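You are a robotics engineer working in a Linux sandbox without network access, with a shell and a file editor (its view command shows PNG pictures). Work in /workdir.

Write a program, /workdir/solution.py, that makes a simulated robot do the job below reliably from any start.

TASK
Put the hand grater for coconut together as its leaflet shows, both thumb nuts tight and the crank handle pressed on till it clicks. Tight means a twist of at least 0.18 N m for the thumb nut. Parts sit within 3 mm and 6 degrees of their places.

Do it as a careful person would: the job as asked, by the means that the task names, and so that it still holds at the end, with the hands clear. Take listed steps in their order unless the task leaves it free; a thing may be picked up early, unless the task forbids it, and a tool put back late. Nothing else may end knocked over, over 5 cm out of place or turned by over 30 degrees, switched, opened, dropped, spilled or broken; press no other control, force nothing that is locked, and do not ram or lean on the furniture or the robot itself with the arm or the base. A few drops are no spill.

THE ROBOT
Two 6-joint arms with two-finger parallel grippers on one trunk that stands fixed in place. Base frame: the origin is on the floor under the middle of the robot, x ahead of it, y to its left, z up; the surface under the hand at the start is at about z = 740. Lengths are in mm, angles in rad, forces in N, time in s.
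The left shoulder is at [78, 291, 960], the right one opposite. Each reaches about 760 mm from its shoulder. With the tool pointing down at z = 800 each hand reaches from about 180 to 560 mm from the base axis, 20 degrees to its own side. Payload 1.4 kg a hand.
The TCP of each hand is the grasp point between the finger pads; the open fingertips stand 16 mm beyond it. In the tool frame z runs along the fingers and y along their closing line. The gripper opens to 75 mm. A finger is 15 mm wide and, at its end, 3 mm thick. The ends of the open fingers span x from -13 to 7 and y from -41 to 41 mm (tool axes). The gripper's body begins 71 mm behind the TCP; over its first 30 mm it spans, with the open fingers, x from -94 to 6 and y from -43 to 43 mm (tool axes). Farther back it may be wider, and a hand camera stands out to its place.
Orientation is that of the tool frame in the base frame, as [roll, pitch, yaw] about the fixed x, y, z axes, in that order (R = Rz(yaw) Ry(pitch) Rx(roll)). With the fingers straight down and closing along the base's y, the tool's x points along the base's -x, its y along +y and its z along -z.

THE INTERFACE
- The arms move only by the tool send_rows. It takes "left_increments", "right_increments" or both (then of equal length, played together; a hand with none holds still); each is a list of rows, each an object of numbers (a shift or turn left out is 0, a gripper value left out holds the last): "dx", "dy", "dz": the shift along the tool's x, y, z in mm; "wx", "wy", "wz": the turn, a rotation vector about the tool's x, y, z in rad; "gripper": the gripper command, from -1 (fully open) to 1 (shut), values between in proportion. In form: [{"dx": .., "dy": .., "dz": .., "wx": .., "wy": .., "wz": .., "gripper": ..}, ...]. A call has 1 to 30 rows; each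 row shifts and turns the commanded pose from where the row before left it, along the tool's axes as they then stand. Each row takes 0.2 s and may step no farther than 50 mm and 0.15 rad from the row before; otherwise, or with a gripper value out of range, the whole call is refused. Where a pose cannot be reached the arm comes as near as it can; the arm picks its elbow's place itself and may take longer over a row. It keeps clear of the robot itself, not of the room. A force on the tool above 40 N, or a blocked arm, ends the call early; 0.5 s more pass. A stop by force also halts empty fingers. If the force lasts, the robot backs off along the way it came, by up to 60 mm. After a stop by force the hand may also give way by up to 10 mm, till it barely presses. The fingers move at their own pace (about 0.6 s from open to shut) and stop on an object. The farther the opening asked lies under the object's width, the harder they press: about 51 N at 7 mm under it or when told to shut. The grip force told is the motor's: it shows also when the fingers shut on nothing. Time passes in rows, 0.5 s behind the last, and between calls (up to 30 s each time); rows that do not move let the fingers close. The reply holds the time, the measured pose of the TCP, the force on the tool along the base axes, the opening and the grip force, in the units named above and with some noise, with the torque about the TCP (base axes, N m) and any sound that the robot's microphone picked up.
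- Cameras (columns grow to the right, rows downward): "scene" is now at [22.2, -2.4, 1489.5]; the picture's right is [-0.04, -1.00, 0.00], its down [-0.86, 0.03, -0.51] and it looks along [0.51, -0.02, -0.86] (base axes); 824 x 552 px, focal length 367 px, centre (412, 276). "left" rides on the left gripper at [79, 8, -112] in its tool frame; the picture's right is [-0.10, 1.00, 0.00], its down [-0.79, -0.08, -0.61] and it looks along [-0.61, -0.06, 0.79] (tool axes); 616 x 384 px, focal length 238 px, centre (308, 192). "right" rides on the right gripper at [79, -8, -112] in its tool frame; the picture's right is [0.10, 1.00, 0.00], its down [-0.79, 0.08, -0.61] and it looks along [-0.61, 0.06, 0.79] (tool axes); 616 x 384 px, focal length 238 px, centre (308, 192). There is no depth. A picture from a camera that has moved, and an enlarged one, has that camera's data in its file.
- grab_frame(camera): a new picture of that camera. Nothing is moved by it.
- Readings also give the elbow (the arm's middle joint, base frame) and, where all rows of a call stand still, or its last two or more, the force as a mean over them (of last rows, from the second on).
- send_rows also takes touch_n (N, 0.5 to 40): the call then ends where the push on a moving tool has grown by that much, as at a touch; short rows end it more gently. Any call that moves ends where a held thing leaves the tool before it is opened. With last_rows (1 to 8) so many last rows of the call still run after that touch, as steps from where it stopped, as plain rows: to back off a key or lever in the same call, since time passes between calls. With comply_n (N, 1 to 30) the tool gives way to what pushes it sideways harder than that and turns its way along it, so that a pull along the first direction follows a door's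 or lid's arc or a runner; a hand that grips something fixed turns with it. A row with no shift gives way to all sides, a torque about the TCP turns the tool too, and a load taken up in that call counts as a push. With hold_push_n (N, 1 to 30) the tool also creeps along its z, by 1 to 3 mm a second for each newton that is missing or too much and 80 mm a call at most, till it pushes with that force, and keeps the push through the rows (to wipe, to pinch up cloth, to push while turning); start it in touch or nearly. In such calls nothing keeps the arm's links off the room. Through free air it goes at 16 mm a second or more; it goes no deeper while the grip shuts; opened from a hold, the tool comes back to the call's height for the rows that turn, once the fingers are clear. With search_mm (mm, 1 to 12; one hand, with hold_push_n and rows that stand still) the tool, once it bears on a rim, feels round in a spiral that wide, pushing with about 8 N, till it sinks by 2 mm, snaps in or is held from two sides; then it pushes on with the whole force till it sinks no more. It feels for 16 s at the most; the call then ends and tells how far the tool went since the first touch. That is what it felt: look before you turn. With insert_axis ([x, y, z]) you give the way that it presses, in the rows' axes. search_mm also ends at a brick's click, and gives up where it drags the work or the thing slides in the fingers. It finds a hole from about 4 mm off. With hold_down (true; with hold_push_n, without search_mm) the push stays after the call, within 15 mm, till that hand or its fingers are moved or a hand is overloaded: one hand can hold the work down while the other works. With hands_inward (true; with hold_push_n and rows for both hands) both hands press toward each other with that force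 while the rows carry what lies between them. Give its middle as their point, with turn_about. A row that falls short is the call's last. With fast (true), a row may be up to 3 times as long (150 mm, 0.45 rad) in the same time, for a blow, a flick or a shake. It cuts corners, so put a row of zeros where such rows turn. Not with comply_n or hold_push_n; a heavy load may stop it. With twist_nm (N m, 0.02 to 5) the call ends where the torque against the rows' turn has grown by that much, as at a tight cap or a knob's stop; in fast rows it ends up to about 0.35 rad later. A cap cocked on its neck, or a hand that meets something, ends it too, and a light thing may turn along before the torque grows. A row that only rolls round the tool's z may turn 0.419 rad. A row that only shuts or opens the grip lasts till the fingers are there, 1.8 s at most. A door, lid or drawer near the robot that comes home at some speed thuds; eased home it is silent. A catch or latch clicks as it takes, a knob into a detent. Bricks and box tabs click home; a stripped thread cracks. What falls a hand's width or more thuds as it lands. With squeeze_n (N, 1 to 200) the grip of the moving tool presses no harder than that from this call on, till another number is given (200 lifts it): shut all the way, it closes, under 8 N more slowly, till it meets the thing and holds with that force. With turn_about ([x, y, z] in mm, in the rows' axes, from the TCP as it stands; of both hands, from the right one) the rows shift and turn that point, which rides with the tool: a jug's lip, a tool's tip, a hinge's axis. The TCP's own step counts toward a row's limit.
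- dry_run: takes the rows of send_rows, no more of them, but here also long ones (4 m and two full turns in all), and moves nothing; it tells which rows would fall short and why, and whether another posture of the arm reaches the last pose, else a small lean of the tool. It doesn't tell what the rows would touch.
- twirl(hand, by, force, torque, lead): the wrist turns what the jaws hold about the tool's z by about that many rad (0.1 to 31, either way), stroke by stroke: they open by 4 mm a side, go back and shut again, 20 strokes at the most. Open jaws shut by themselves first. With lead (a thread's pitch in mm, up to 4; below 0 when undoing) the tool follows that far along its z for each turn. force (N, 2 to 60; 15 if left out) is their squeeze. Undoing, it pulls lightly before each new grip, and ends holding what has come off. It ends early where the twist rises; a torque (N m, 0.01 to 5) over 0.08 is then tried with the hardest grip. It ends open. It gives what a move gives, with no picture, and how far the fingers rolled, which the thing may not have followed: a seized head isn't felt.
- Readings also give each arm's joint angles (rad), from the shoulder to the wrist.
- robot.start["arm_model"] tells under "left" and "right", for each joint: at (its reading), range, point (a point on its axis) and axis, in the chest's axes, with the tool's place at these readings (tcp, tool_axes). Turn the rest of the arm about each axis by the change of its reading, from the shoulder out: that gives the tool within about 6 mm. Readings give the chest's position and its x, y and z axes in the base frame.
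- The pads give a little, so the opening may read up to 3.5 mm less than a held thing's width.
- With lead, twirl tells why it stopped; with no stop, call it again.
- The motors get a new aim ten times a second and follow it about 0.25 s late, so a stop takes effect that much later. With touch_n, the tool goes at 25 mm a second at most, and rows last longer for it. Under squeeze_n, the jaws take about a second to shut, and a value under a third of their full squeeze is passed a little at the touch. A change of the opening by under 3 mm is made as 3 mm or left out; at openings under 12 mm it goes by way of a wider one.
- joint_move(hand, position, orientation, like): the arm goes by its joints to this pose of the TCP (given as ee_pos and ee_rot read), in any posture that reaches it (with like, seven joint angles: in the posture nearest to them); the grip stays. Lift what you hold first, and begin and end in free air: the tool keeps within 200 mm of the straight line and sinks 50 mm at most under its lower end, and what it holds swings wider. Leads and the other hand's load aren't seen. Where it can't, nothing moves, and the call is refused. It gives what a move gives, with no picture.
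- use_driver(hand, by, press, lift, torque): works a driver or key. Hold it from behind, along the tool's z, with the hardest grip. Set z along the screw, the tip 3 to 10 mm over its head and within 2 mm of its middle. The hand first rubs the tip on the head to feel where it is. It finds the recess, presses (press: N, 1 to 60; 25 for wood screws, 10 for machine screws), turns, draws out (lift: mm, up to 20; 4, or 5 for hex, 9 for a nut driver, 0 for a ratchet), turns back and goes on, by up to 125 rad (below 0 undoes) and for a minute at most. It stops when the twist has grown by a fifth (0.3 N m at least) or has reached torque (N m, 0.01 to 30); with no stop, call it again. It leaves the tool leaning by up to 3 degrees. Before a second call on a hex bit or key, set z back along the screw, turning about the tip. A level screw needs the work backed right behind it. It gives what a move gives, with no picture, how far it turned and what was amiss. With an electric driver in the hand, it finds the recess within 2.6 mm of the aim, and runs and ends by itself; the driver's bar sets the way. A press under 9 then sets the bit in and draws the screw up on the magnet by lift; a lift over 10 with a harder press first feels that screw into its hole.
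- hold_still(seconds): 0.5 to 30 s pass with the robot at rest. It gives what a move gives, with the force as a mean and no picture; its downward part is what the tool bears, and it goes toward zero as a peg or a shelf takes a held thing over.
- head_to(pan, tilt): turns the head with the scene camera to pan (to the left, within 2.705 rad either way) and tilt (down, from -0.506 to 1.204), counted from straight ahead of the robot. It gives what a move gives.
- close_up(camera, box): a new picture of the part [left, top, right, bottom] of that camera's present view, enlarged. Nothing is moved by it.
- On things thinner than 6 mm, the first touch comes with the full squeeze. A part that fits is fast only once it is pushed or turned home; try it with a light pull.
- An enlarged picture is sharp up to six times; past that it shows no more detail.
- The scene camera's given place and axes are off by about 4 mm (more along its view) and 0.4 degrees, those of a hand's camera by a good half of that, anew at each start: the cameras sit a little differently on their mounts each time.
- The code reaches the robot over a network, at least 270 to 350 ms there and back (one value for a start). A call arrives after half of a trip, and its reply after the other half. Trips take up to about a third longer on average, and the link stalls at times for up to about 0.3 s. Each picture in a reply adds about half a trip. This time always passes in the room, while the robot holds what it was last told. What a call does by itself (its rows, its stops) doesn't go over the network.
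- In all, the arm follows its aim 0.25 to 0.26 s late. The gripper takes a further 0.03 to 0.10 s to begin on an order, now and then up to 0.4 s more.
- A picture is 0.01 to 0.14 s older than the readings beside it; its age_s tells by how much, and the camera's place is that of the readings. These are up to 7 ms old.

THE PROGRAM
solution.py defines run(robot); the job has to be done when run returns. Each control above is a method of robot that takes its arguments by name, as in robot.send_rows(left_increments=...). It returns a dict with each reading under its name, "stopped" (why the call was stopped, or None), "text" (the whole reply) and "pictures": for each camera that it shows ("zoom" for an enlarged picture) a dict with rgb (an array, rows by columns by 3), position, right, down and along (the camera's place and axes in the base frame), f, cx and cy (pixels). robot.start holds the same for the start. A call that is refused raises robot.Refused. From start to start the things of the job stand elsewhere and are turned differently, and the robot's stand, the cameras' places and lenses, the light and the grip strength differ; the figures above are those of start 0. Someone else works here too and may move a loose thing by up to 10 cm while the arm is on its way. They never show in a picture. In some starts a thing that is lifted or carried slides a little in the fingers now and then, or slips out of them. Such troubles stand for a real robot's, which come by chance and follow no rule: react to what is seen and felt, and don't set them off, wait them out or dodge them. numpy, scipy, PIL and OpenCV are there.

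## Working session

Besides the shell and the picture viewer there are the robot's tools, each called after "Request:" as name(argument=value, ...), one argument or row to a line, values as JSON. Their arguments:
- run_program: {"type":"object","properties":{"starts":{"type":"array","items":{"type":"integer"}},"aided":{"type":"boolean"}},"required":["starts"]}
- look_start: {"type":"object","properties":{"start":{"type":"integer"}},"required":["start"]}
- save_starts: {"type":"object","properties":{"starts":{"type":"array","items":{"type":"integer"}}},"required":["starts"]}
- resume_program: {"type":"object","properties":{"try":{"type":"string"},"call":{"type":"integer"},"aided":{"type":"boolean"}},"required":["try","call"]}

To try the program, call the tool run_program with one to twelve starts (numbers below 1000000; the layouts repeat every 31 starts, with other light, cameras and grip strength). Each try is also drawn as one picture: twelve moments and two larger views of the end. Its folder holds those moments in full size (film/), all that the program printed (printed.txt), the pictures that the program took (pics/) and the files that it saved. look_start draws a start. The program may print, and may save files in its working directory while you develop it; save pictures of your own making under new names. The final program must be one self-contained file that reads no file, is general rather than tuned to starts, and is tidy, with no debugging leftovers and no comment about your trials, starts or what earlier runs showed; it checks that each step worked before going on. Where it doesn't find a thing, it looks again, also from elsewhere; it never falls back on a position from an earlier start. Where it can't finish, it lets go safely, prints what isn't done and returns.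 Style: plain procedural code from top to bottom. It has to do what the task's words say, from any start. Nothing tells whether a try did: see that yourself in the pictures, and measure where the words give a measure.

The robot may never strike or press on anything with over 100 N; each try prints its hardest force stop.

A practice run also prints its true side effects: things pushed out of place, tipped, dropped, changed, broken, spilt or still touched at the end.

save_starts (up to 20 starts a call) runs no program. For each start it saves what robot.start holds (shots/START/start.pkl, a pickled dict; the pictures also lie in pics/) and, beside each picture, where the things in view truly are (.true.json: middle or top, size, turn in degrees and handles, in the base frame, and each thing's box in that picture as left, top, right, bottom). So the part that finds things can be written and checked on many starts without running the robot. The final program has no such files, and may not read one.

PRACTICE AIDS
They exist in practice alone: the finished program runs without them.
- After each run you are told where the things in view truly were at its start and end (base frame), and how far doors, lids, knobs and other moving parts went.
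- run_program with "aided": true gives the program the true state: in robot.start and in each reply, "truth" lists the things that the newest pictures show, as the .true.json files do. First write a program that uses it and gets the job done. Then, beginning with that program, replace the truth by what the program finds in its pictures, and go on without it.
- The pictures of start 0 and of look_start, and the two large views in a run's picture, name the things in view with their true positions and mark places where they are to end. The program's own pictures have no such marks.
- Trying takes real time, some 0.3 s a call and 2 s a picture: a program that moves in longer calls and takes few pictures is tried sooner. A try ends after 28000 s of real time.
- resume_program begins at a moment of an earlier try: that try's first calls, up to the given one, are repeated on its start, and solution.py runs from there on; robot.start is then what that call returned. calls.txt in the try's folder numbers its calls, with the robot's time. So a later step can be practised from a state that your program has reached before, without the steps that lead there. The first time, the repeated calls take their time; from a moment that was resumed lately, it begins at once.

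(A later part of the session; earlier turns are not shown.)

View /workdir/tmp/a.png

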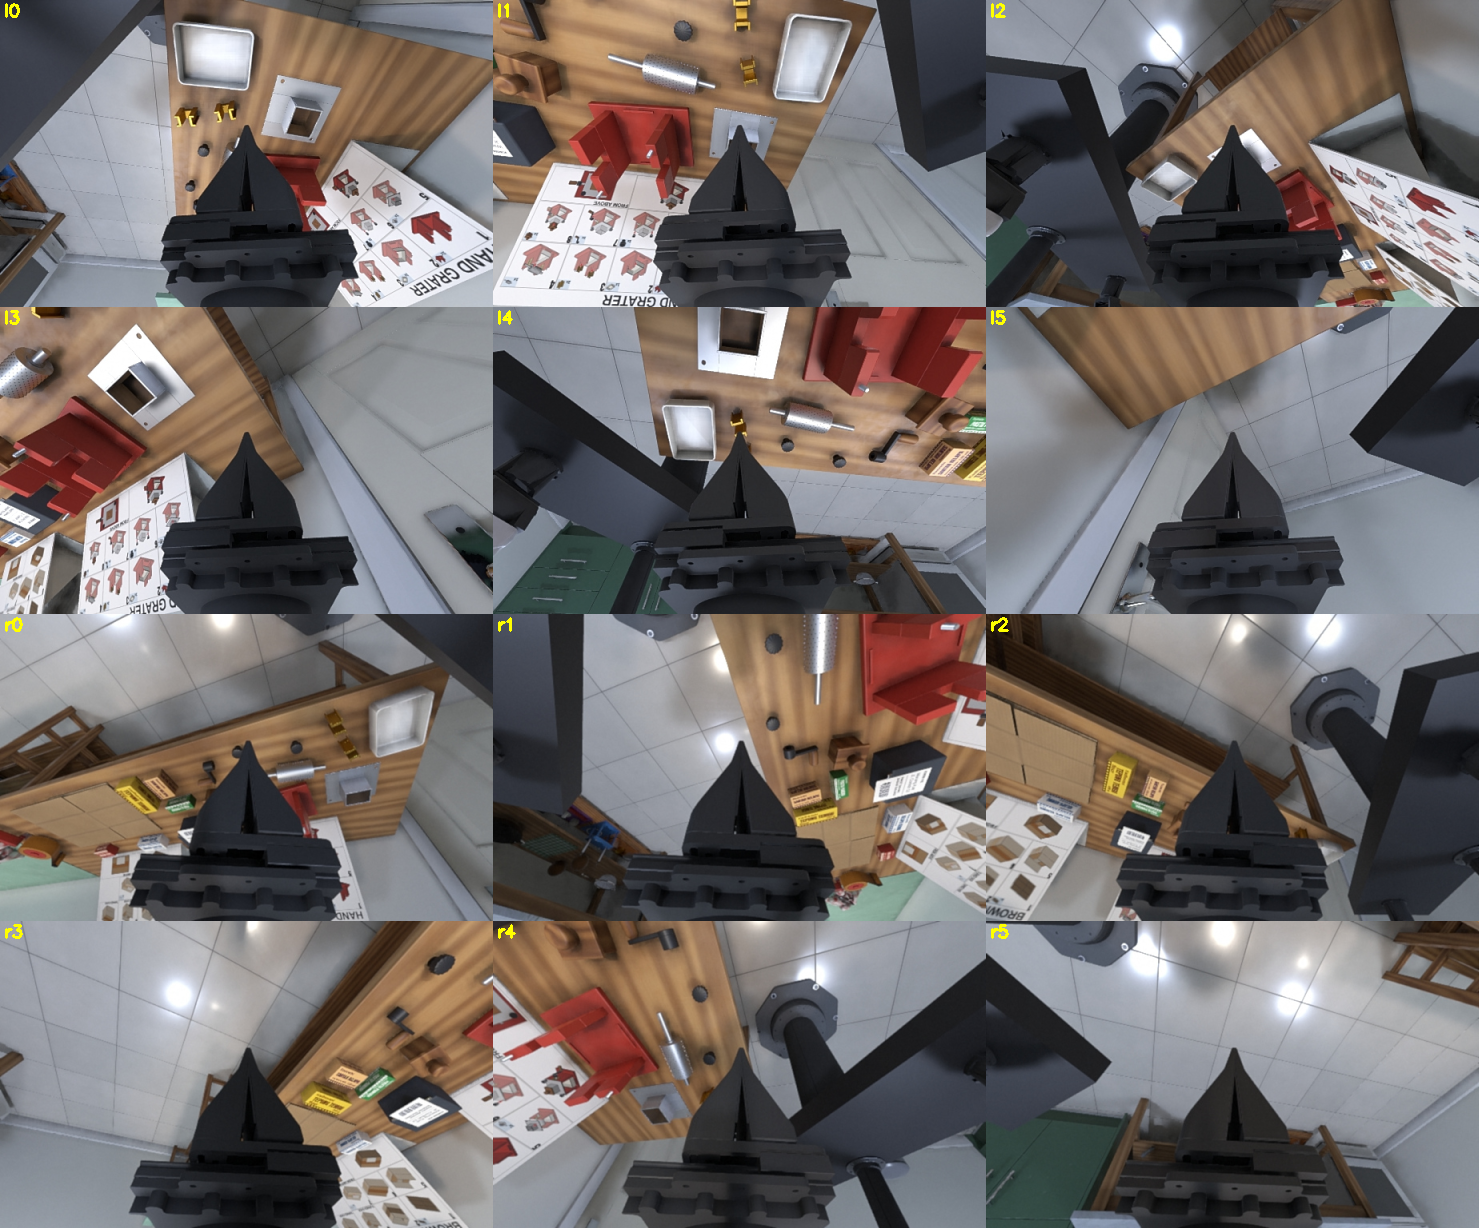

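```bash
cd /workdir; wc -l src/* dev/*; ls runs | tail -20
```

```text
     27 src/m0_head.py
    133 src/m1_geometry.py
     75 src/m2_parts.py
    202 src/m3_arms.py
    176 src/m4_vision.py
    221 src/m5_motion.py
    168 src/m6_plan.py
    143 src/m7_handle.py
    283 src/m8_steps.py
      0 dev/__pycache__
     32 dev/basic.py
      4 dev/d.sh
     25 dev/dims.py
      7 dev/exp.py
     77 dev/fit0.py
    111 dev/geo0.py
      8 dev/lib.py
     23 dev/offline.py
     11 dev/ortho.py
     14 dev/ov1.py
      4 dev/ovs.py
     44 dev/par0.py
     10 dev/sheet.py
     19 dev/sv.py
     96 dev/tools.py
   1913 total
024_start0
025_start0
026_start0
027_start0
028_start0
029_start0
029_start1
030_start0
031_start0
031_start10
031_start12
031_start13
031_start16
031_start18
031_start2
031_start3
031_start4
031_start5
031_start7
031_start8wc: dev/__pycache__: Is a directory
```

```bash
cd /workdir; cat src/m0_head.py src/m1_geometry.py src/m2_parts.py
```

```text
"""Puts the hand grater for coconut together in the order of its leaflet.

The hand cameras find the parts and measure them against models of their edges. Each measure also
corrects a model of how the soft arms' true poses differ from their readings. Lengths are in mm.
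"""
from functools import lru_cache
from types import SimpleNamespace as Bag

import cv2
import numpy as np
from numpy.linalg import inv, norm
from scipy.spatial.transform import Rotation

TABLE = 740.
HANDS = ('left', 'right')
PAINTS = ('red', 'brass', 'black', 'steel', 'wood')
UP = np.array([0., 0., 1.])
DEG = np.pi / 180

# What is known while the program runs; run() fills it.
now = Bag()


class Trouble(Exception):
    """A move did not go as meant."""


# ---------------------------------------------------------------- geometry

def rot(w):
    return cv2.Rodrigues(np.asarray(w, float))[0]


def rotvec(R):
    return Rotation.from_matrix(R).as_rotvec()


def unit(v):
    return v / np.maximum(np.linalg.norm(v, axis=-1, keepdims=True), 1e-12)


def pose(p=(0, 0, 0), w=(0, 0, 0)):
    """A 4x4 pose from a shift and a rotation vector."""
    T = np.eye(4)
    T[:3, :3], T[:3, 3] = rot(w), p
    return T


def twist(x):
    return pose(x[:3], x[3:])


def untwist(T):
    return np.r_[T[:3, 3], rotvec(T[:3, :3])]


def apply(T, P):
    """Points P under a pose, or under a stack of poses."""
    P = np.asarray(P, float)
    if P.ndim == 1:
        return T[..., :3, :3] @ P + T[..., :3, 3]
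    return P @ np.swapaxes(T[..., :3, :3], -1, -2) + T[..., None, :3, 3]


def shifted(T, d):
    """A pose, or a stack of poses, shifted along the outer axes."""
    T = T.copy()
    T[..., :3, 3] += d
    return T


def axes(x, y, z, p):
    T = np.eye(4)
    T[:3] = np.c_[x, y, z, p]
    return T


def gap(A, B):
    """Distance and angle between two poses."""
    d = untwist(inv(A) @ B)
    return norm(d[:3]), norm(d[3:])


def loft(rings, paint='steel', bevel=0., crease=.6):
    """A convex solid through rings of corners: its face planes, and its edges with their two faces."""
    rings = np.asarray(rings, float)
    corners, after = rings.reshape(-1, 3), np.roll(rings, -1, 1)
    middle = corners.mean(0)
    sides = unit(np.cross(after[1:] - rings[:-1], rings[1:] - after[:-1]))
    sides *= np.sign(np.sum(sides * (rings[:-1] + after[1:] - 2 * middle), -1))[..., None]
    caps = [unit(np.cross(ring, np.roll(ring, -1, 0)).sum(0)) for ring in (rings[0], rings[-1])]
    caps = [n * np.sign(n @ (ring.mean(0) - middle)) for n, ring in zip(caps, (rings[0], rings[-1]))]
    faces = np.concatenate([np.tile(caps[0], rings[:1, :, :1].shape), sides, np.tile(caps[1], rings[:1, :, :1].shape)])
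    a, b, n1, n2 = [np.concatenate(pair).reshape(-1, 3) for pair in (
        (rings, rings[:-1]), (after, rings[1:]), (faces[:-1], np.roll(sides, 1, 1)), (faces[1:], sides))]
    normals = np.concatenate([sides.reshape(-1, 3), caps])
    return Bag(a=a, b=b, n1=n1, n2=n2, sharp=np.sum(n1 * n2, 1) < np.cos(crease), normals=normals,
               offsets=(corners @ normals.T).max(0), corners=corners, middle=middle,
               radius=norm(corners - middle, axis=1).max(), paint=paint, bevel=bevel)


def prism(outline, low, high, axis=2, **look):
    return loft([np.insert(np.asarray(outline, float), axis, h, axis=1) for h in (low, high)], **look)


def box(x0, x1, y0, y1, z0, z1, **look):
    return prism([(x0, y0), (x1, y0), (x1, y1), (x0, y1)], z0, z1, **look)


def lathe(profile, at=(0, 0), axis=2, sides=24, **look):
    """A round solid from (height, radius) pairs."""
    t = np.arange(sides) * 2 * np.pi / sides
    return loft([np.insert(np.c_[np.cos(t), np.sin(t)] * r + at, axis, h, axis=1) for h, r in profile], **look)


def clearance(solids, P, far=40.):
    """About how far each point lies outside the solids (below 0 inside), up to far."""
    d = np.full(len(P), far)
    for s in solids:
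        near = np.flatnonzero(np.sum((P - s.middle) ** 2, 1) < (s.radius + far) ** 2)
        if len(near):
            d[near] = np.minimum(d[near], (P[near] @ s.normals.T - s.offsets).max(1))
    return d


def hidden(solids, P, eye, margin):
    """Which of the sight lines from P to eye pass through a solid that is grown by margin."""
    hit = np.zeros(len(P), bool)
    rays = unit(P - eye)
    for s in solids:
        to = s.middle - eye
        near = np.flatnonzero(~hit & (to @ to - (rays @ to) ** 2 < (s.radius + 2 * abs(margin)) ** 2))
        if len(near):
            a, b = P[near] @ s.normals.T - s.offsets - margin, s.normals @ eye - s.offsets - margin
            t = a / np.where(np.abs(a - b) < 1e-9, 1e-9, a - b)
            enter = np.where(a > 0, np.where(b <= 0, t, 9), 0).max(1)
            hit[near] = enter < np.where((a <= 0) & (b > 0), t, 1).min(1)
    return hit


def shape(solids, step=1.5):
    """A body made of solids: points along its true edges, without the seams between the solids."""
    columns = []
    for s in solids:
        length = norm(s.b - s.a, axis=1)
        count = np.maximum(1, np.round(length / step)).astype(int)
        e = np.repeat(np.arange(len(count)), count)
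        along = (np.concatenate([np.arange(k) for k in count]) + .5) / count[e]
        columns.append((s.a[e] + along[:, None] * (s.b - s.a)[e], unit(s.b - s.a)[e], s.n1[e], s.n2[e], s.sharp[e],
                        (length / count)[e], np.full(len(e), s.bevel), np.full(len(e), PAINTS.index(s.paint))))
    p, t, n1, n2, sharp, length, bevel, paint = [np.concatenate(c) for c in zip(*columns)]
    hollow, left, right = [clearance(solids, p + .2 * unit(d), 1.) < 0 for d in (n1 + n2, n1 - n2, n2 - n1)]
    k = np.where(hollow, (left != right) & sharp, ~left & ~right)
    corners = np.concatenate([s.corners for s in solids])
    dots = np.concatenate([corners, p[k]])
    return Bag(solids=solids, corners=corners, dots=dots[np.unique(np.round(dots / 6), axis=0, return_index=True)[1]],
               p=p[k], t=t[k], n1=n1[k], n2=n2[k], sharp=sharp[k], length=length[k], bevel=(bevel * ~hollow)[k],
               hollow=hollow[k], paint=paint[k])


# ---------------------------------------------------------------- the parts

def frame_solids():
    """x runs along the roller."""
    solids = [box(-100, 100, -80, 80, 0, 18, paint='red', bevel=3.)]
    for s in (1, -1):
        solids.append(box(s * 52, s * 68, -68, 68, 18, 82, paint='red', bevel=.7))
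        for t in (1, -1):
            pillar = [(t * 14.5, 82), (t * 68, 82), (t * 68, 128), (t * 17.5, 128), (t * 14.5, 125)]
            solids.append(prism(pillar, s * 52, s * 68, axis=0, paint='red', bevel=.7))
        solids.append(lathe([(128, 3), (143, 3), (144, 2)], at=(s * 60, s * 55), sides=12))
        solids.append(box(-30, 30, s * 67.5, s * 73, 18, 22.3, paint='red', bevel=.8))
    return solids


def pan_solids():
    def rounded(x, y, r):
        t = np.linspace(0, np.pi / 2, 5)
        return np.concatenate([np.c_[np.cos(t + k * np.pi / 2), np.sin(t + k * np.pi / 2)] * r + (a * (x - r), b * (y - r))
                               for k, (a, b) in enumerate([(1, 1), (-1, 1), (-1, -1), (1, -1)])])
    outer, inner = rounded(48, 65, 9.5), rounded(45.4, 62.4, 6.9)
    return [prism(rounded(45.8, 62.8, 7.3), 0, 2.6)] + [prism([outer[k - 1], outer[k], inner[k], inner[k - 1]], 1.6, 36, bevel=.15)
                                     for k in range(len(outer))]


def block_solids():
    look = dict(paint='brass', bevel=.3)
    solids = [box(-8.7, 8.7, -6.5, 6.5, 0, 12, **look)]
    for t in (1, -1):
        solids.append(prism([(t * 6.5, 0), (t * 14, 0), (t * 14, 44), (t * 9.5, 44), (t * 6.5, 40)], -8.7, 8.7, axis=0, **look))
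        solids += [box(s * 8.7, s * 11.5, t * 10, t * 20, 0, 44, **look) for s in (1, -1)]
    return solids


def roller_solids():
    """x runs from the drum's middle to the long end."""
    return [lathe([(a, r), (b, r)], axis=0, sides=sides, bevel=.4) for a, b, r, sides in (
        (-44.5, 44.5, 23, 36), (-47, -44.5, 11, 24), (44.5, 47, 11, 24), (-76, -47, 6, 20), (47, 106, 6, 20))]


def hopper_solids():
    solids = [box(-70, 70, -68, -25.5, 0, 2.5, bevel=.2), box(-70, 70, 25.5, 68, 0, 2.5, bevel=.2)]
    for s in (1, -1):
        solids += [box(s * 30.5, s * 70, -25.5, 25.5, 0, 2.5, bevel=.2), box(-33, 33, s * 25.5, s * 28, 2.5, 50, bevel=.3),
                   box(s * 30.5, s * 33, -25.5, 25.5, 2.5, 50, bevel=.3), lathe([(2.4, 4), (2.7, 4)], at=(s * 60, s * 55), sides=12)]
    return solids


def nut_solids():
    return [lathe([(0, 7.8), (14, 7.8)], paint='black', bevel=.5), lathe([(14, 13.4), (28, 13.4)], paint='black', bevel=.7)]


def crank_solids():
    """x runs from the bore's mouth outward; the arm hangs along -z."""
    return [lathe([(0, 13.1), (25, 13.1)], axis=0, paint='black', bevel=.7),
            box(18.4, 25, -6.8, 6.8, -65, -11.3, paint='black', bevel=.7),
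            lathe([(25, 7), (29, 10.2), (65, 10.2), (69, 7)], at=(0, -55), axis=0, paint='wood', crease=1.2)]


def pusher_solids():
    knob = [(63, 9), (64, 12), (66, 14.2), (69, 15), (76, 15), (79, 14.2), (81, 12), (82, 9)]
    return [box(-27.5, 27.5, -24, 24, 0, 46, paint='wood', bevel=1.5), box(-34, 34, -29, 29, 46, 52, paint='wood', bevel=1.5),
            lathe([(52, 9), (63, 9)], paint='wood', sides=16), lathe(knob, paint='wood')]


SHAPES = {kind: shape(solids()) for kind, solids in dict(
    frame=frame_solids, pan=pan_solids, block=block_solids, roller=roller_solids, hopper=hopper_solids,
    nut=nut_solids, crank=crank_solids, pusher=pusher_solids).items()}
NAMES = ('frame', 'pan', 'block 1', 'block 2', 'roller', 'hopper', 'nut 1', 'nut 2', 'crank', 'pusher')


def kind_of(name):
    return name.split()[0]
```

```bash
cd /workdir; cat src/m3_arms.py
```

```text
# ---------------------------------------------------------------- the arms

ARM_BASE = {'left': pose((60, 300, 960)), 'right': pose((60, -300, 960))}
UPPER_ARM, FOREARM, WRIST, CROOK = 264., 252.3, 73.8, .2402
TCP = np.array([44., 0., 166.6])
JOINT_LOW = np.array([-2.58, -1.536, CROOK, -1.536, -1.536, -2.059])
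JOINT_HIGH = np.array([2.58, 2.059, 3.054, 1.536, 1.536, 2.059])
STIFFNESS = np.array([80., 80., 80., 10., 10., 10.]) * 1000


def chain(q):
    """The tool's pose over the arm's base."""
    return (pose(w=(0, 0, q[0])) @ pose((20, 0, 0), (0, q[1], 0)) @ pose((0, 0, UPPER_ARM), (0, q[2] - CROOK, 0))
            @ pose((0, 0, FOREARM), (0, q[3] + CROOK, 0)) @ pose((0, 0, WRIST), (q[4], 0, 0))
            @ pose(w=(0, 0, q[5])) @ pose(TCP))


def joints(T):
    """The joint angles for a tool pose, or a stack of them, over the arm's base. Out of reach, the elbow overstretches."""
    W, x, z = apply(T, -TCP), T[..., :3, 0], T[..., :3, 2]
    turn = np.arctan2(W[..., 1], W[..., 0])
    c, s = np.cos(turn), np.sin(turn)
    lean = np.arctan2(z[..., 0] * c + z[..., 1] * s, z[..., 2]) % (2 * np.pi)
    r, h = np.hypot(W[..., 0], W[..., 1]) - 20 - WRIST * np.sin(lean), W[..., 2] - WRIST * np.cos(lean)
    k = (r * r + h * h - UPPER_ARM ** 2 - FOREARM ** 2) / (2 * UPPER_ARM * FOREARM)
    bend = np.arccos(np.clip(k, -1, 1))
    shoulder = np.arctan2(r, h) - np.arctan2(FOREARM * np.sin(bend), UPPER_ARM + FOREARM * np.cos(bend))
    ex = np.stack([np.cos(lean) * c, np.cos(lean) * s, -np.sin(lean)], -1)
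    return np.stack([turn, shoulder, bend + CROOK - np.sqrt(2 * np.maximum(k - 1, 0)), lean - shoulder - bend - CROOK,
                     np.arcsin(np.clip(z[..., 0] * s - z[..., 1] * c, -1, 1)),
                     np.arctan2(np.sum(x * np.cross(z, ex), -1), np.sum(x * ex, -1))], -1)


def wind_up(T, push):
    """How far the joints give when the tool, at a pose or a stack of poses over the arm's base, pushes with a force."""
    slopes = np.stack([joints(T @ twist(d)) - joints(T) for d in np.eye(6) * 1e-6], -2) / 1e-6
    force = np.einsum('...ji,...j->...i', T[..., :3, :3], push)
    return np.einsum('...ij,...j->...i', np.linalg.pinv(slopes)[..., :3], force) / STIFFNESS


def finger_solids(opening):
    solids = [box(-97, 12, -46, 46, -90, -61)]
    for s in (1, -1):
        rings = [[(x, s * (opening / 2 + y), z) for x, y in ((6, 0), (6, thick), (back, thick), (back, 0))]
                 for z, back, thick in ((16, -8, 3), (0, -19, 5), (-15, -33, 9), (-33, -50, 17), (-53, -94, 24), (-63, -94, 24))]
        solids += [loft(pair) for pair in zip(rings, rings[1:])]
    return solids


@lru_cache(None)
def gripper_shape(opening):
    """The fingers, the motor, and the camera on its rod."""
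    return shape(finger_solids(opening) + [box(-98, -8, -34, 34, -215, -90), box(-8, 66, -17, 17, -134, -106),
                                           box(66, 109, -29, 29, -139, -96)], step=6.)


# ---------------------------------------------------------------- what is known, as one Kalman filter
#
# For each hand: steady errors of its joints, passing errors of its joints, a shift of its base and a shift
# of its camera. For each part: a shift from its noted pose, which is told on the table, the frame or a hand.

SLOT = {name: slice(a, a + n) for name, a, n in
        [(hand, 24 * i, 24) for i, hand in enumerate(HANDS)] + [(name, 48 + 6 * i, 6) for i, name in enumerate(NAMES)]}
PASSING = np.array([.25, .3, .3, .4, .45, .6]) * DEG


def read_pose(reply, hand):
    return pose(reply[hand + '_ee_pos'], Rotation.from_euler('xyz', reply[hand + '_ee_rot']).as_rotvec())


def camera_pose(picture):
    u, _, v = np.linalg.svd(np.c_[picture['right'], picture['down'], picture['along']])
    return axes(*(u @ v).T, picture['position'])


def begin(robot):
    start = robot.start
    now.robot, now.reply, now.parts, now.heard = robot, start, {}, ''
    now.x = np.zeros(SLOT[NAMES[-1]].stop)
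    now.P = np.zeros((len(now.x), len(now.x)))
    now.read = {hand: read_pose(start, hand) for hand in HANDS}
    now.mount = {hand: inv(now.read[hand]) @ camera_pose(start['pictures'][hand]) for hand in HANDS}
    now.lens = {hand: Bag(f=p['f'], centre=np.array([p['cx'], p['cy']])) for hand, p in start['pictures'].items()}
    now.seen_at = {hand: read_joints(hand) for hand in HANDS}
    now.order, now.sag = dict(now.seen_at), {hand: Bag(by=np.zeros(6), at=np.zeros(6)) for hand in HANDS}
    for hand in HANDS:
        now.P[SLOT[hand], SLOT[hand]] = np.diag(np.r_[[2.5 * DEG] * 6, PASSING, [25] * 3, [DEG] * 3, [2] * 3, [.3 * DEG] * 3] ** 2)
        H = slope(lambda: tool(hand), [hand])
        absorb(H, np.diag([1 / 12 ** 2] * 3 + [0] * 3), np.zeros(6))


def read_joints(hand):
    return joints(inv(ARM_BASE[hand]) @ now.read[hand])


def arm_errors(hand):
    k = now.x[SLOT[hand]]
    return ARM_BASE[hand] @ twist(k[12:18]), k[:6] + k[6:12]


def tool(hand):
    """Where the tool truly is."""
    base, errors = arm_errors(hand)
    return base @ chain(read_joints(hand) + errors)


def mount(hand):
    return now.mount[hand] @ twist(now.x[SLOT[hand]][18:])


def camera(hand):
    return tool(hand) @ mount(hand)


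def joint_room(hand, T, push=None):
    """How far the joints stay from their limits (rad) at a true tool pose, or at each of a stack of them."""
    base, errors = arm_errors(hand)
    true = joints(inv(base) @ T) + (0 if push is None else wind_up(inv(base) @ T, push))
    room = np.minimum(true - errors - JOINT_LOW, JOINT_HIGH - true + errors)
    room[..., 2] = np.minimum(room[..., 2], true[..., 2] - CROOK) / 2 - .1
    return room.min(-1)


def where(name):
    """The pose of a part, a tool or the table."""
    if name == 'table':
        return np.eye(4)
    return tool(name) if name in HANDS else where(now.parts[name].on) @ relative(name)


def relative(name):
    return now.parts[name].pose @ twist(now.x[SLOT[name]])


def spread(mm, rad):
    """The doubt in a pose, as a covariance, from its spread along and about the axes."""
    return np.diag(np.r_[np.broadcast_to(mm, 3), np.broadcast_to(rad, 3)] ** 2)


def seen_from(T, doubt):
    """A doubt in the axes of the pose T."""
    back = inv(T)
    change = np.kron(np.eye(2), back[:3, :3])
    change[:3, 3:] = np.cross(back[:3, 3], back[:3, :3].T).T
    return change @ doubt @ change.T


def flat_spread(T, mm, rad):
    """The doubt in the pose T of a thing that may have slid and turned on a level face."""
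    return seen_from(shifted(T, -T[:3, 3]), spread((mm, mm, .15), (.002, .002, rad)))


def grip_spread(T, mm, rad):
    """The doubt in the pose T, in a tool's axes, of a thing that may have slid and turned between the pads."""
    return seen_from(T, spread((mm, .1 + mm / 8, mm), (rad / 4, rad, rad / 4)))


def note(name, on, T, doubt):
    """Note a part anew at the pose T on its carrier, with that much doubt in its own axes."""
    now.parts[name] = Bag(on=on, pose=T, shape=SHAPES[kind_of(name)])
    k = SLOT[name]
    now.x[k] = now.P[k] = now.P[:, k] = 0
    now.P[k, k] = doubt


def doubt_more(name, doubt):
    now.P[SLOT[name], SLOT[name]] += doubt


def slope(pose_now, names):
    """How a pose changes, in its own axes, with the filter's numbers for these hands and parts."""
    H, back = np.zeros((6, len(now.x))), inv(pose_now())
    for name in set(names) & set(SLOT):
        for i in range(SLOT[name].start, SLOT[name].stop):
            now.x[i] += 1e-6
            D = back @ pose_now() / 1e-6
            now.x[i] -= 1e-6
            H[:, i] = D[0, 3], D[1, 3], D[2, 3], D[2, 1], D[0, 2], D[1, 0]
    return H


def absorb(H, weight, pull):
    """Take in a measure of a pose, given by its information matrix and vector."""
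    gain = now.P @ H.T @ inv(np.eye(6) + weight @ H @ now.P @ H.T)
    now.x += gain @ pull
    now.P -= gain @ weight @ H @ now.P
    now.P = (now.P + now.P.T) / 2


def fade(hand):
    """The passing errors of the joints change as the arm moves."""
    q = read_joints(hand)
    moved = norm(q - now.seen_at[hand])
    keep = np.exp(-moved / 1.2 - .1 * min(1, moved / .03))
    k = slice(SLOT[hand].start + 6, SLOT[hand].start + 12)
    now.x[k] *= keep
    now.P[k] *= keep
    now.P[:, k] *= keep
    now.P[k, k] += np.diag(PASSING ** 2) * (1 - keep ** 2)
    now.seen_at[hand] = q
```

```bash
cd /workdir; cat src/m4_vision.py
```

```text
# ---------------------------------------------------------------- measuring a part in a picture

def project(view, P):
    return P[..., :2] / np.maximum(P[..., 2:], 1) * view.f + view.centre


def paint_maps(rgb):
    """For each paint, the pixels that may show it."""
    r, g, b = np.moveaxis(np.log(cv2.GaussianBlur(rgb.astype(np.float32), (0, 0), .9) + 6), 2, 0)
    rosy, warm, light = r + b - 2 * g, r - b, (r + g + b) / 3
    plain = np.abs(rosy) < .26
    return np.array([(rosy > .22) & (r - g > .35), (rosy < -.24) & (warm > .75), (warm < .45) & plain & (light < 4.45),
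                     (warm < .42) & plain & (light > 3.7), (warm > .42) & plain])


def as_view(hand, picture):
    """A picture made ready for measuring: log brightness, log colour, and the gripper that hides part of it."""
    fade(hand)
    g = np.log(cv2.GaussianBlur(picture['rgb'].astype(np.float32), (0, 0), .7) + 18)
    return Bag(hand=hand, rgb=picture['rgb'], f=picture['f'], centre=np.array([picture['cx'], picture['cy']]) - .5,
               image=np.dstack([g.mean(2), 1.6 * (g[..., 0] - g[..., 1]), 1.2 * (g[..., 2] - g[..., 1])]), edges=None,
               paints=paint_maps(picture['rgb']), read=now.read[hand],
               gripper=(finger_solids(now.reply[hand + '_gripper_width']), inv(mount(hand)), 1.5))


def pixels(maps, layer, u):
    u = np.round(u).astype(int)
    return maps[layer, u[..., 1].clip(0, maps.shape[1] - 1), u[..., 0].clip(0, maps.shape[2] - 1)]


def edge_maps(view):
    """For eight directions, how clear an edge runs across that direction at each pixel."""
    if view.edges is None:
        gx, gy = [cv2.Sobel(view.image, cv2.CV_32F, a, 1 - a) / 4 for a in (1, 0)]
        xx, xy, yy = np.sum(gx * gx, 2), np.sum(gx * gy, 2), np.sum(gy * gy, 2)
        g = [np.sqrt(np.maximum(xx * c * c + 2 * xy * c * s + yy * s * s, 0))
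             for c, s in np.float32([(np.cos(a), np.sin(a)) for a in np.arange(8) * np.pi / 8])]
        g = [np.maximum(g[k] - 1.5 * g[k - 4], 0) for k in range(8)]
        view.edges = np.array([cv2.GaussianBlur(cv2.dilate(e / (e + .1), np.ones((2, 2))), (0, 0), 1.1) for e in g])
    return view.edges


def edge_points(view, body, T, covers, spacing=4.):
    """The edges of a body at T (camera axes) that show: points in its axes, pixels and outward normals."""
    eye = inv(T)[:3, 3]
    f1, f2 = np.sum((eye - body.p) * body.n1, 1) > 0, np.sum((eye - body.p) * body.n2, 1) > 0
    i = np.flatnonzero((f1 != f2) | (body.sharp & f1))
    sight = unit(eye - body.p[i])
    corner, out = unit(body.n1[i] + body.n2[i]), unit(np.cross(body.t[i], sight))
    out *= np.where(np.sum(out * corner, 1) < 0, -1, 1)[:, None]
    rim = (f1 != f2)[i] & ~body.hollow[i]
    P = body.p[i] + body.bevel[i, None] * (
        np.where(rim[:, None], out, corner) - corner / np.maximum(np.sum(corner * body.n1[i], 1), .3)[:, None])
    C = apply(T, P)
    u = project(view, C)
    run = (project(view, C + .1 * body.t[i] @ T[:3, :3].T) - u) * 10
    good = ((C[:, 2] > 20) & (u > 3).all(1) & (u < np.array(view.rgb.shape[1::-1]) - 4).all(1)
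            & (np.abs(np.sum(sight * body.t[i], 1)) < .97))
    length = norm(run, axis=1) * body.length[i] * good
    k = np.flatnonzero(np.diff(np.floor(np.cumsum(length) / max(spacing, length.sum() / 900)), prepend=0) > 0)
    k = k[~hidden(body.solids, body.p[i[k]], eye, -.15)]
    for solids, S, margin in covers:
        k = k[~hidden(solids, apply(inv(S), C[k]), inv(S)[:3, 3], margin)]
    n = unit(run[k, ::-1] * (1, -1))
    n *= np.where(np.sum(n * (project(view, C[k] + .1 * out[k] @ T[:3, :3].T) - u[k]), 1) < 0, -1, 1)[:, None]
    g = np.c_[n, -np.sum(n * C[k, :2], 1) / C[k, 2]] * (view.f / C[k, 2:]) @ T[:3, :3]
    return Bag(P=P[k], u=u[k], n=n, rim=rim[k], paint=body.paint[i[k]], slope=np.c_[g, np.cross(P[k], g)])


def edges_near(view, points, reach):
    """Offsets and strengths of the clearest edges along each point's normal."""
    steps = np.arange(-reach - 2, reach + 3)[None, :, None] * points.n[:, None] + points.u[:, None]
    along = points.n[:, None, ::-1] * (1, -1)
    line = sum(cv2.remap(view.image, np.float32(steps + k * along), None, cv2.INTER_LINEAR, borderMode=cv2.BORDER_REPLICATE)
               for k in range(-2, 3)) / 5
    g = norm(line[:, 2:] - line[:, :-2], axis=2)
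    a, b, c = g[:, :-2], g[:, 1:-1], g[:, 2:]
    peak = np.where((b > a) & (b >= c), b, 0)
    offset = np.arange(-reach, reach + 1) + np.clip(.5 * (a - c) / np.minimum(a - 2 * b + c, -1e-6), -.5, .5)
    best = np.argsort(-peak, 1)[:, :4]
    peak = np.take_along_axis(peak, best, 1)
    return np.take_along_axis(offset, best, 1), peak ** 2 / (peak ** 2 + .06 ** 2)


def edge_score(view, u, n):
    """How well sets of pixels u lie on edges that have the normals n."""
    return pixels(edge_maps(view), np.round(np.arctan2(n[:, 1], n[:, 0]) * 8 / np.pi).astype(int) % 8, u).mean(-1)


def refine(view, body, T, expected, doubt, covers):
    """Draw the body from T onto the picture's edges. It is expected at a pose with that covariance."""
    for reach, blur in ((7, 2.4), (4, 1.2), (3, .8)):
        points = edge_points(view, body, T, covers)
        if len(points.u) < 12:
            return None
        offset, strength = edges_near(view, points, reach)
        J, prior, d = points.slope, untwist(inv(T) @ expected), np.zeros(6)
        for width in blur * np.linspace(1.6, 1, 5):
            w = strength * np.exp(-.5 * ((offset - (J @ d)[:, None]) / width) ** 2)
            w /= w.sum(1, keepdims=True) + .15
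            weight, pull = .3 / width ** 2 * (J.T * w.sum(1)) @ J, .3 / width ** 2 * J.T @ (w * offset).sum(1)
            d = prior + doubt @ np.linalg.solve(np.eye(6) + weight @ doubt, pull - weight @ prior)
        T = T @ twist(d)
    # Neighbouring points share the model's faults, so many of them tell no more than a few.
    trust = min(1, 70 / len(w)) / (1 + (.25 * view.f / np.median(apply(T, points.P)[:, 2])) ** 2)
    weight, pull = trust * weight, trust * (pull - weight @ d + weight @ untwist(inv(expected) @ T))
    strained = np.linalg.solve(np.eye(6) + weight @ doubt, pull)
    quality, surprise = w.sum(1).mean(), np.sqrt(strained @ doubt @ strained)
    painted = pixels(view.paints, points.paint, points.u - (2 + view.f / 250) * points.n).mean()
    return Bag(T=T, weight=weight, pull=pull, count=len(w), quality=quality, surprise=surprise,
               painted=painted, good=quality > .58 and painted > .25 and surprise < 5.5)


def match(view, body, expected, doubt, covers):
    """Find a body near its expected pose: a coarse search over the ways in which it is most in doubt, then refine."""
    points = edge_points(view, body, expected, covers)
    if len(points.u) < 12:
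        return None
    root = np.linalg.cholesky(doubt)
    _, pace, ways = np.linalg.svd(points.slope @ root / np.sqrt(len(points.u)), full_matrices=False)
    starts = [np.zeros(6)]
    if pace[0] > 1:
        step = 1.3
        while np.prod(2 * np.floor(3 * pace / step) + 1) > 9000:
            step *= 1.1
        z = np.stack(np.meshgrid(*[np.arange(-k, k + 1) * step / s for s, k in zip(pace, np.floor(3 * pace / step))]), -1)
        z = z.reshape(-1, 6)
        z = z[norm(z, axis=1) < 3.6]
        shifts = z @ ways @ root.T
        few = slice(None, None, 1 + len(points.u) // 160)
        moved = np.einsum('kij,nj->kni', Rotation.from_rotvec(shifts[:, 3:]).as_matrix(), points.P[few]) + shifts[:, None, :3]
        score = edge_score(view, project(view, apply(expected, moved)), points.n[few]) * (1 - .01 * np.sum(z * z, 1))
        starts = []
        while len(starts) < 3 and score.max() > 0:
            best = score.argmax()
            starts.append(shifts[best])
            score[(norm((z - z[best]) * pace, axis=1) < 2.5 * step) | (score < .75 * score[best])] = 0
    fits = [refine(view, body, expected @ twist(d), expected, doubt, covers) for d in starts]
    return max(filter(None, fits), key=lambda fit: fit.quality - .004 * fit.surprise ** 2, default=None)


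def covers_in(view, name=None):
    """What may hide a part: the gripper and the other parts."""
    back = inv(camera(view.hand))
    return [view.gripper] + [(part.shape.solids, back @ where(n), .3) for n, part in now.parts.items() if n != name]


def measure(view, name, leeway=()):
    """Measure a part in a view and, if it is found there, take the measure in.

    Where it does not fit well, it may have shifted: each of the doubts in leeway is then tried in turn.
    """
    hand, part = view.hand, now.parts[name]

    def in_camera():
        return inv(camera(hand)) @ where(name)

    expected = in_camera()
    corners = apply(expected, part.shape.corners)
    u = project(view, corners)
    if corners[:, 2].max() < 30 or (u.max(0) < 0).any() or (u.min(0) > view.rgb.shape[1::-1]).any():
        return None
    H, covers = slope(in_camera, [hand, name, part.on]), covers_in(view, name)
    slack = spread(.25, .35 / np.ptp(part.shape.corners, axis=0).max())
    fit, added = None, 0
    for more in (0, *leeway):
        if fit and fit.good and fit.quality > .68:
            break
        new = match(view, part.shape, expected, H @ now.P @ H.T + slack + more, covers)
        if new and (not fit or (new.good, new.quality) > (fit.good, fit.quality + .04)):
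            fit, added = new, more
    if fit and fit.good:
        doubt_more(name, added)
        loosen = inv(np.eye(6) + fit.weight @ slack)
        absorb(H, loosen @ fit.weight, loosen @ fit.pull)
    return fit
```

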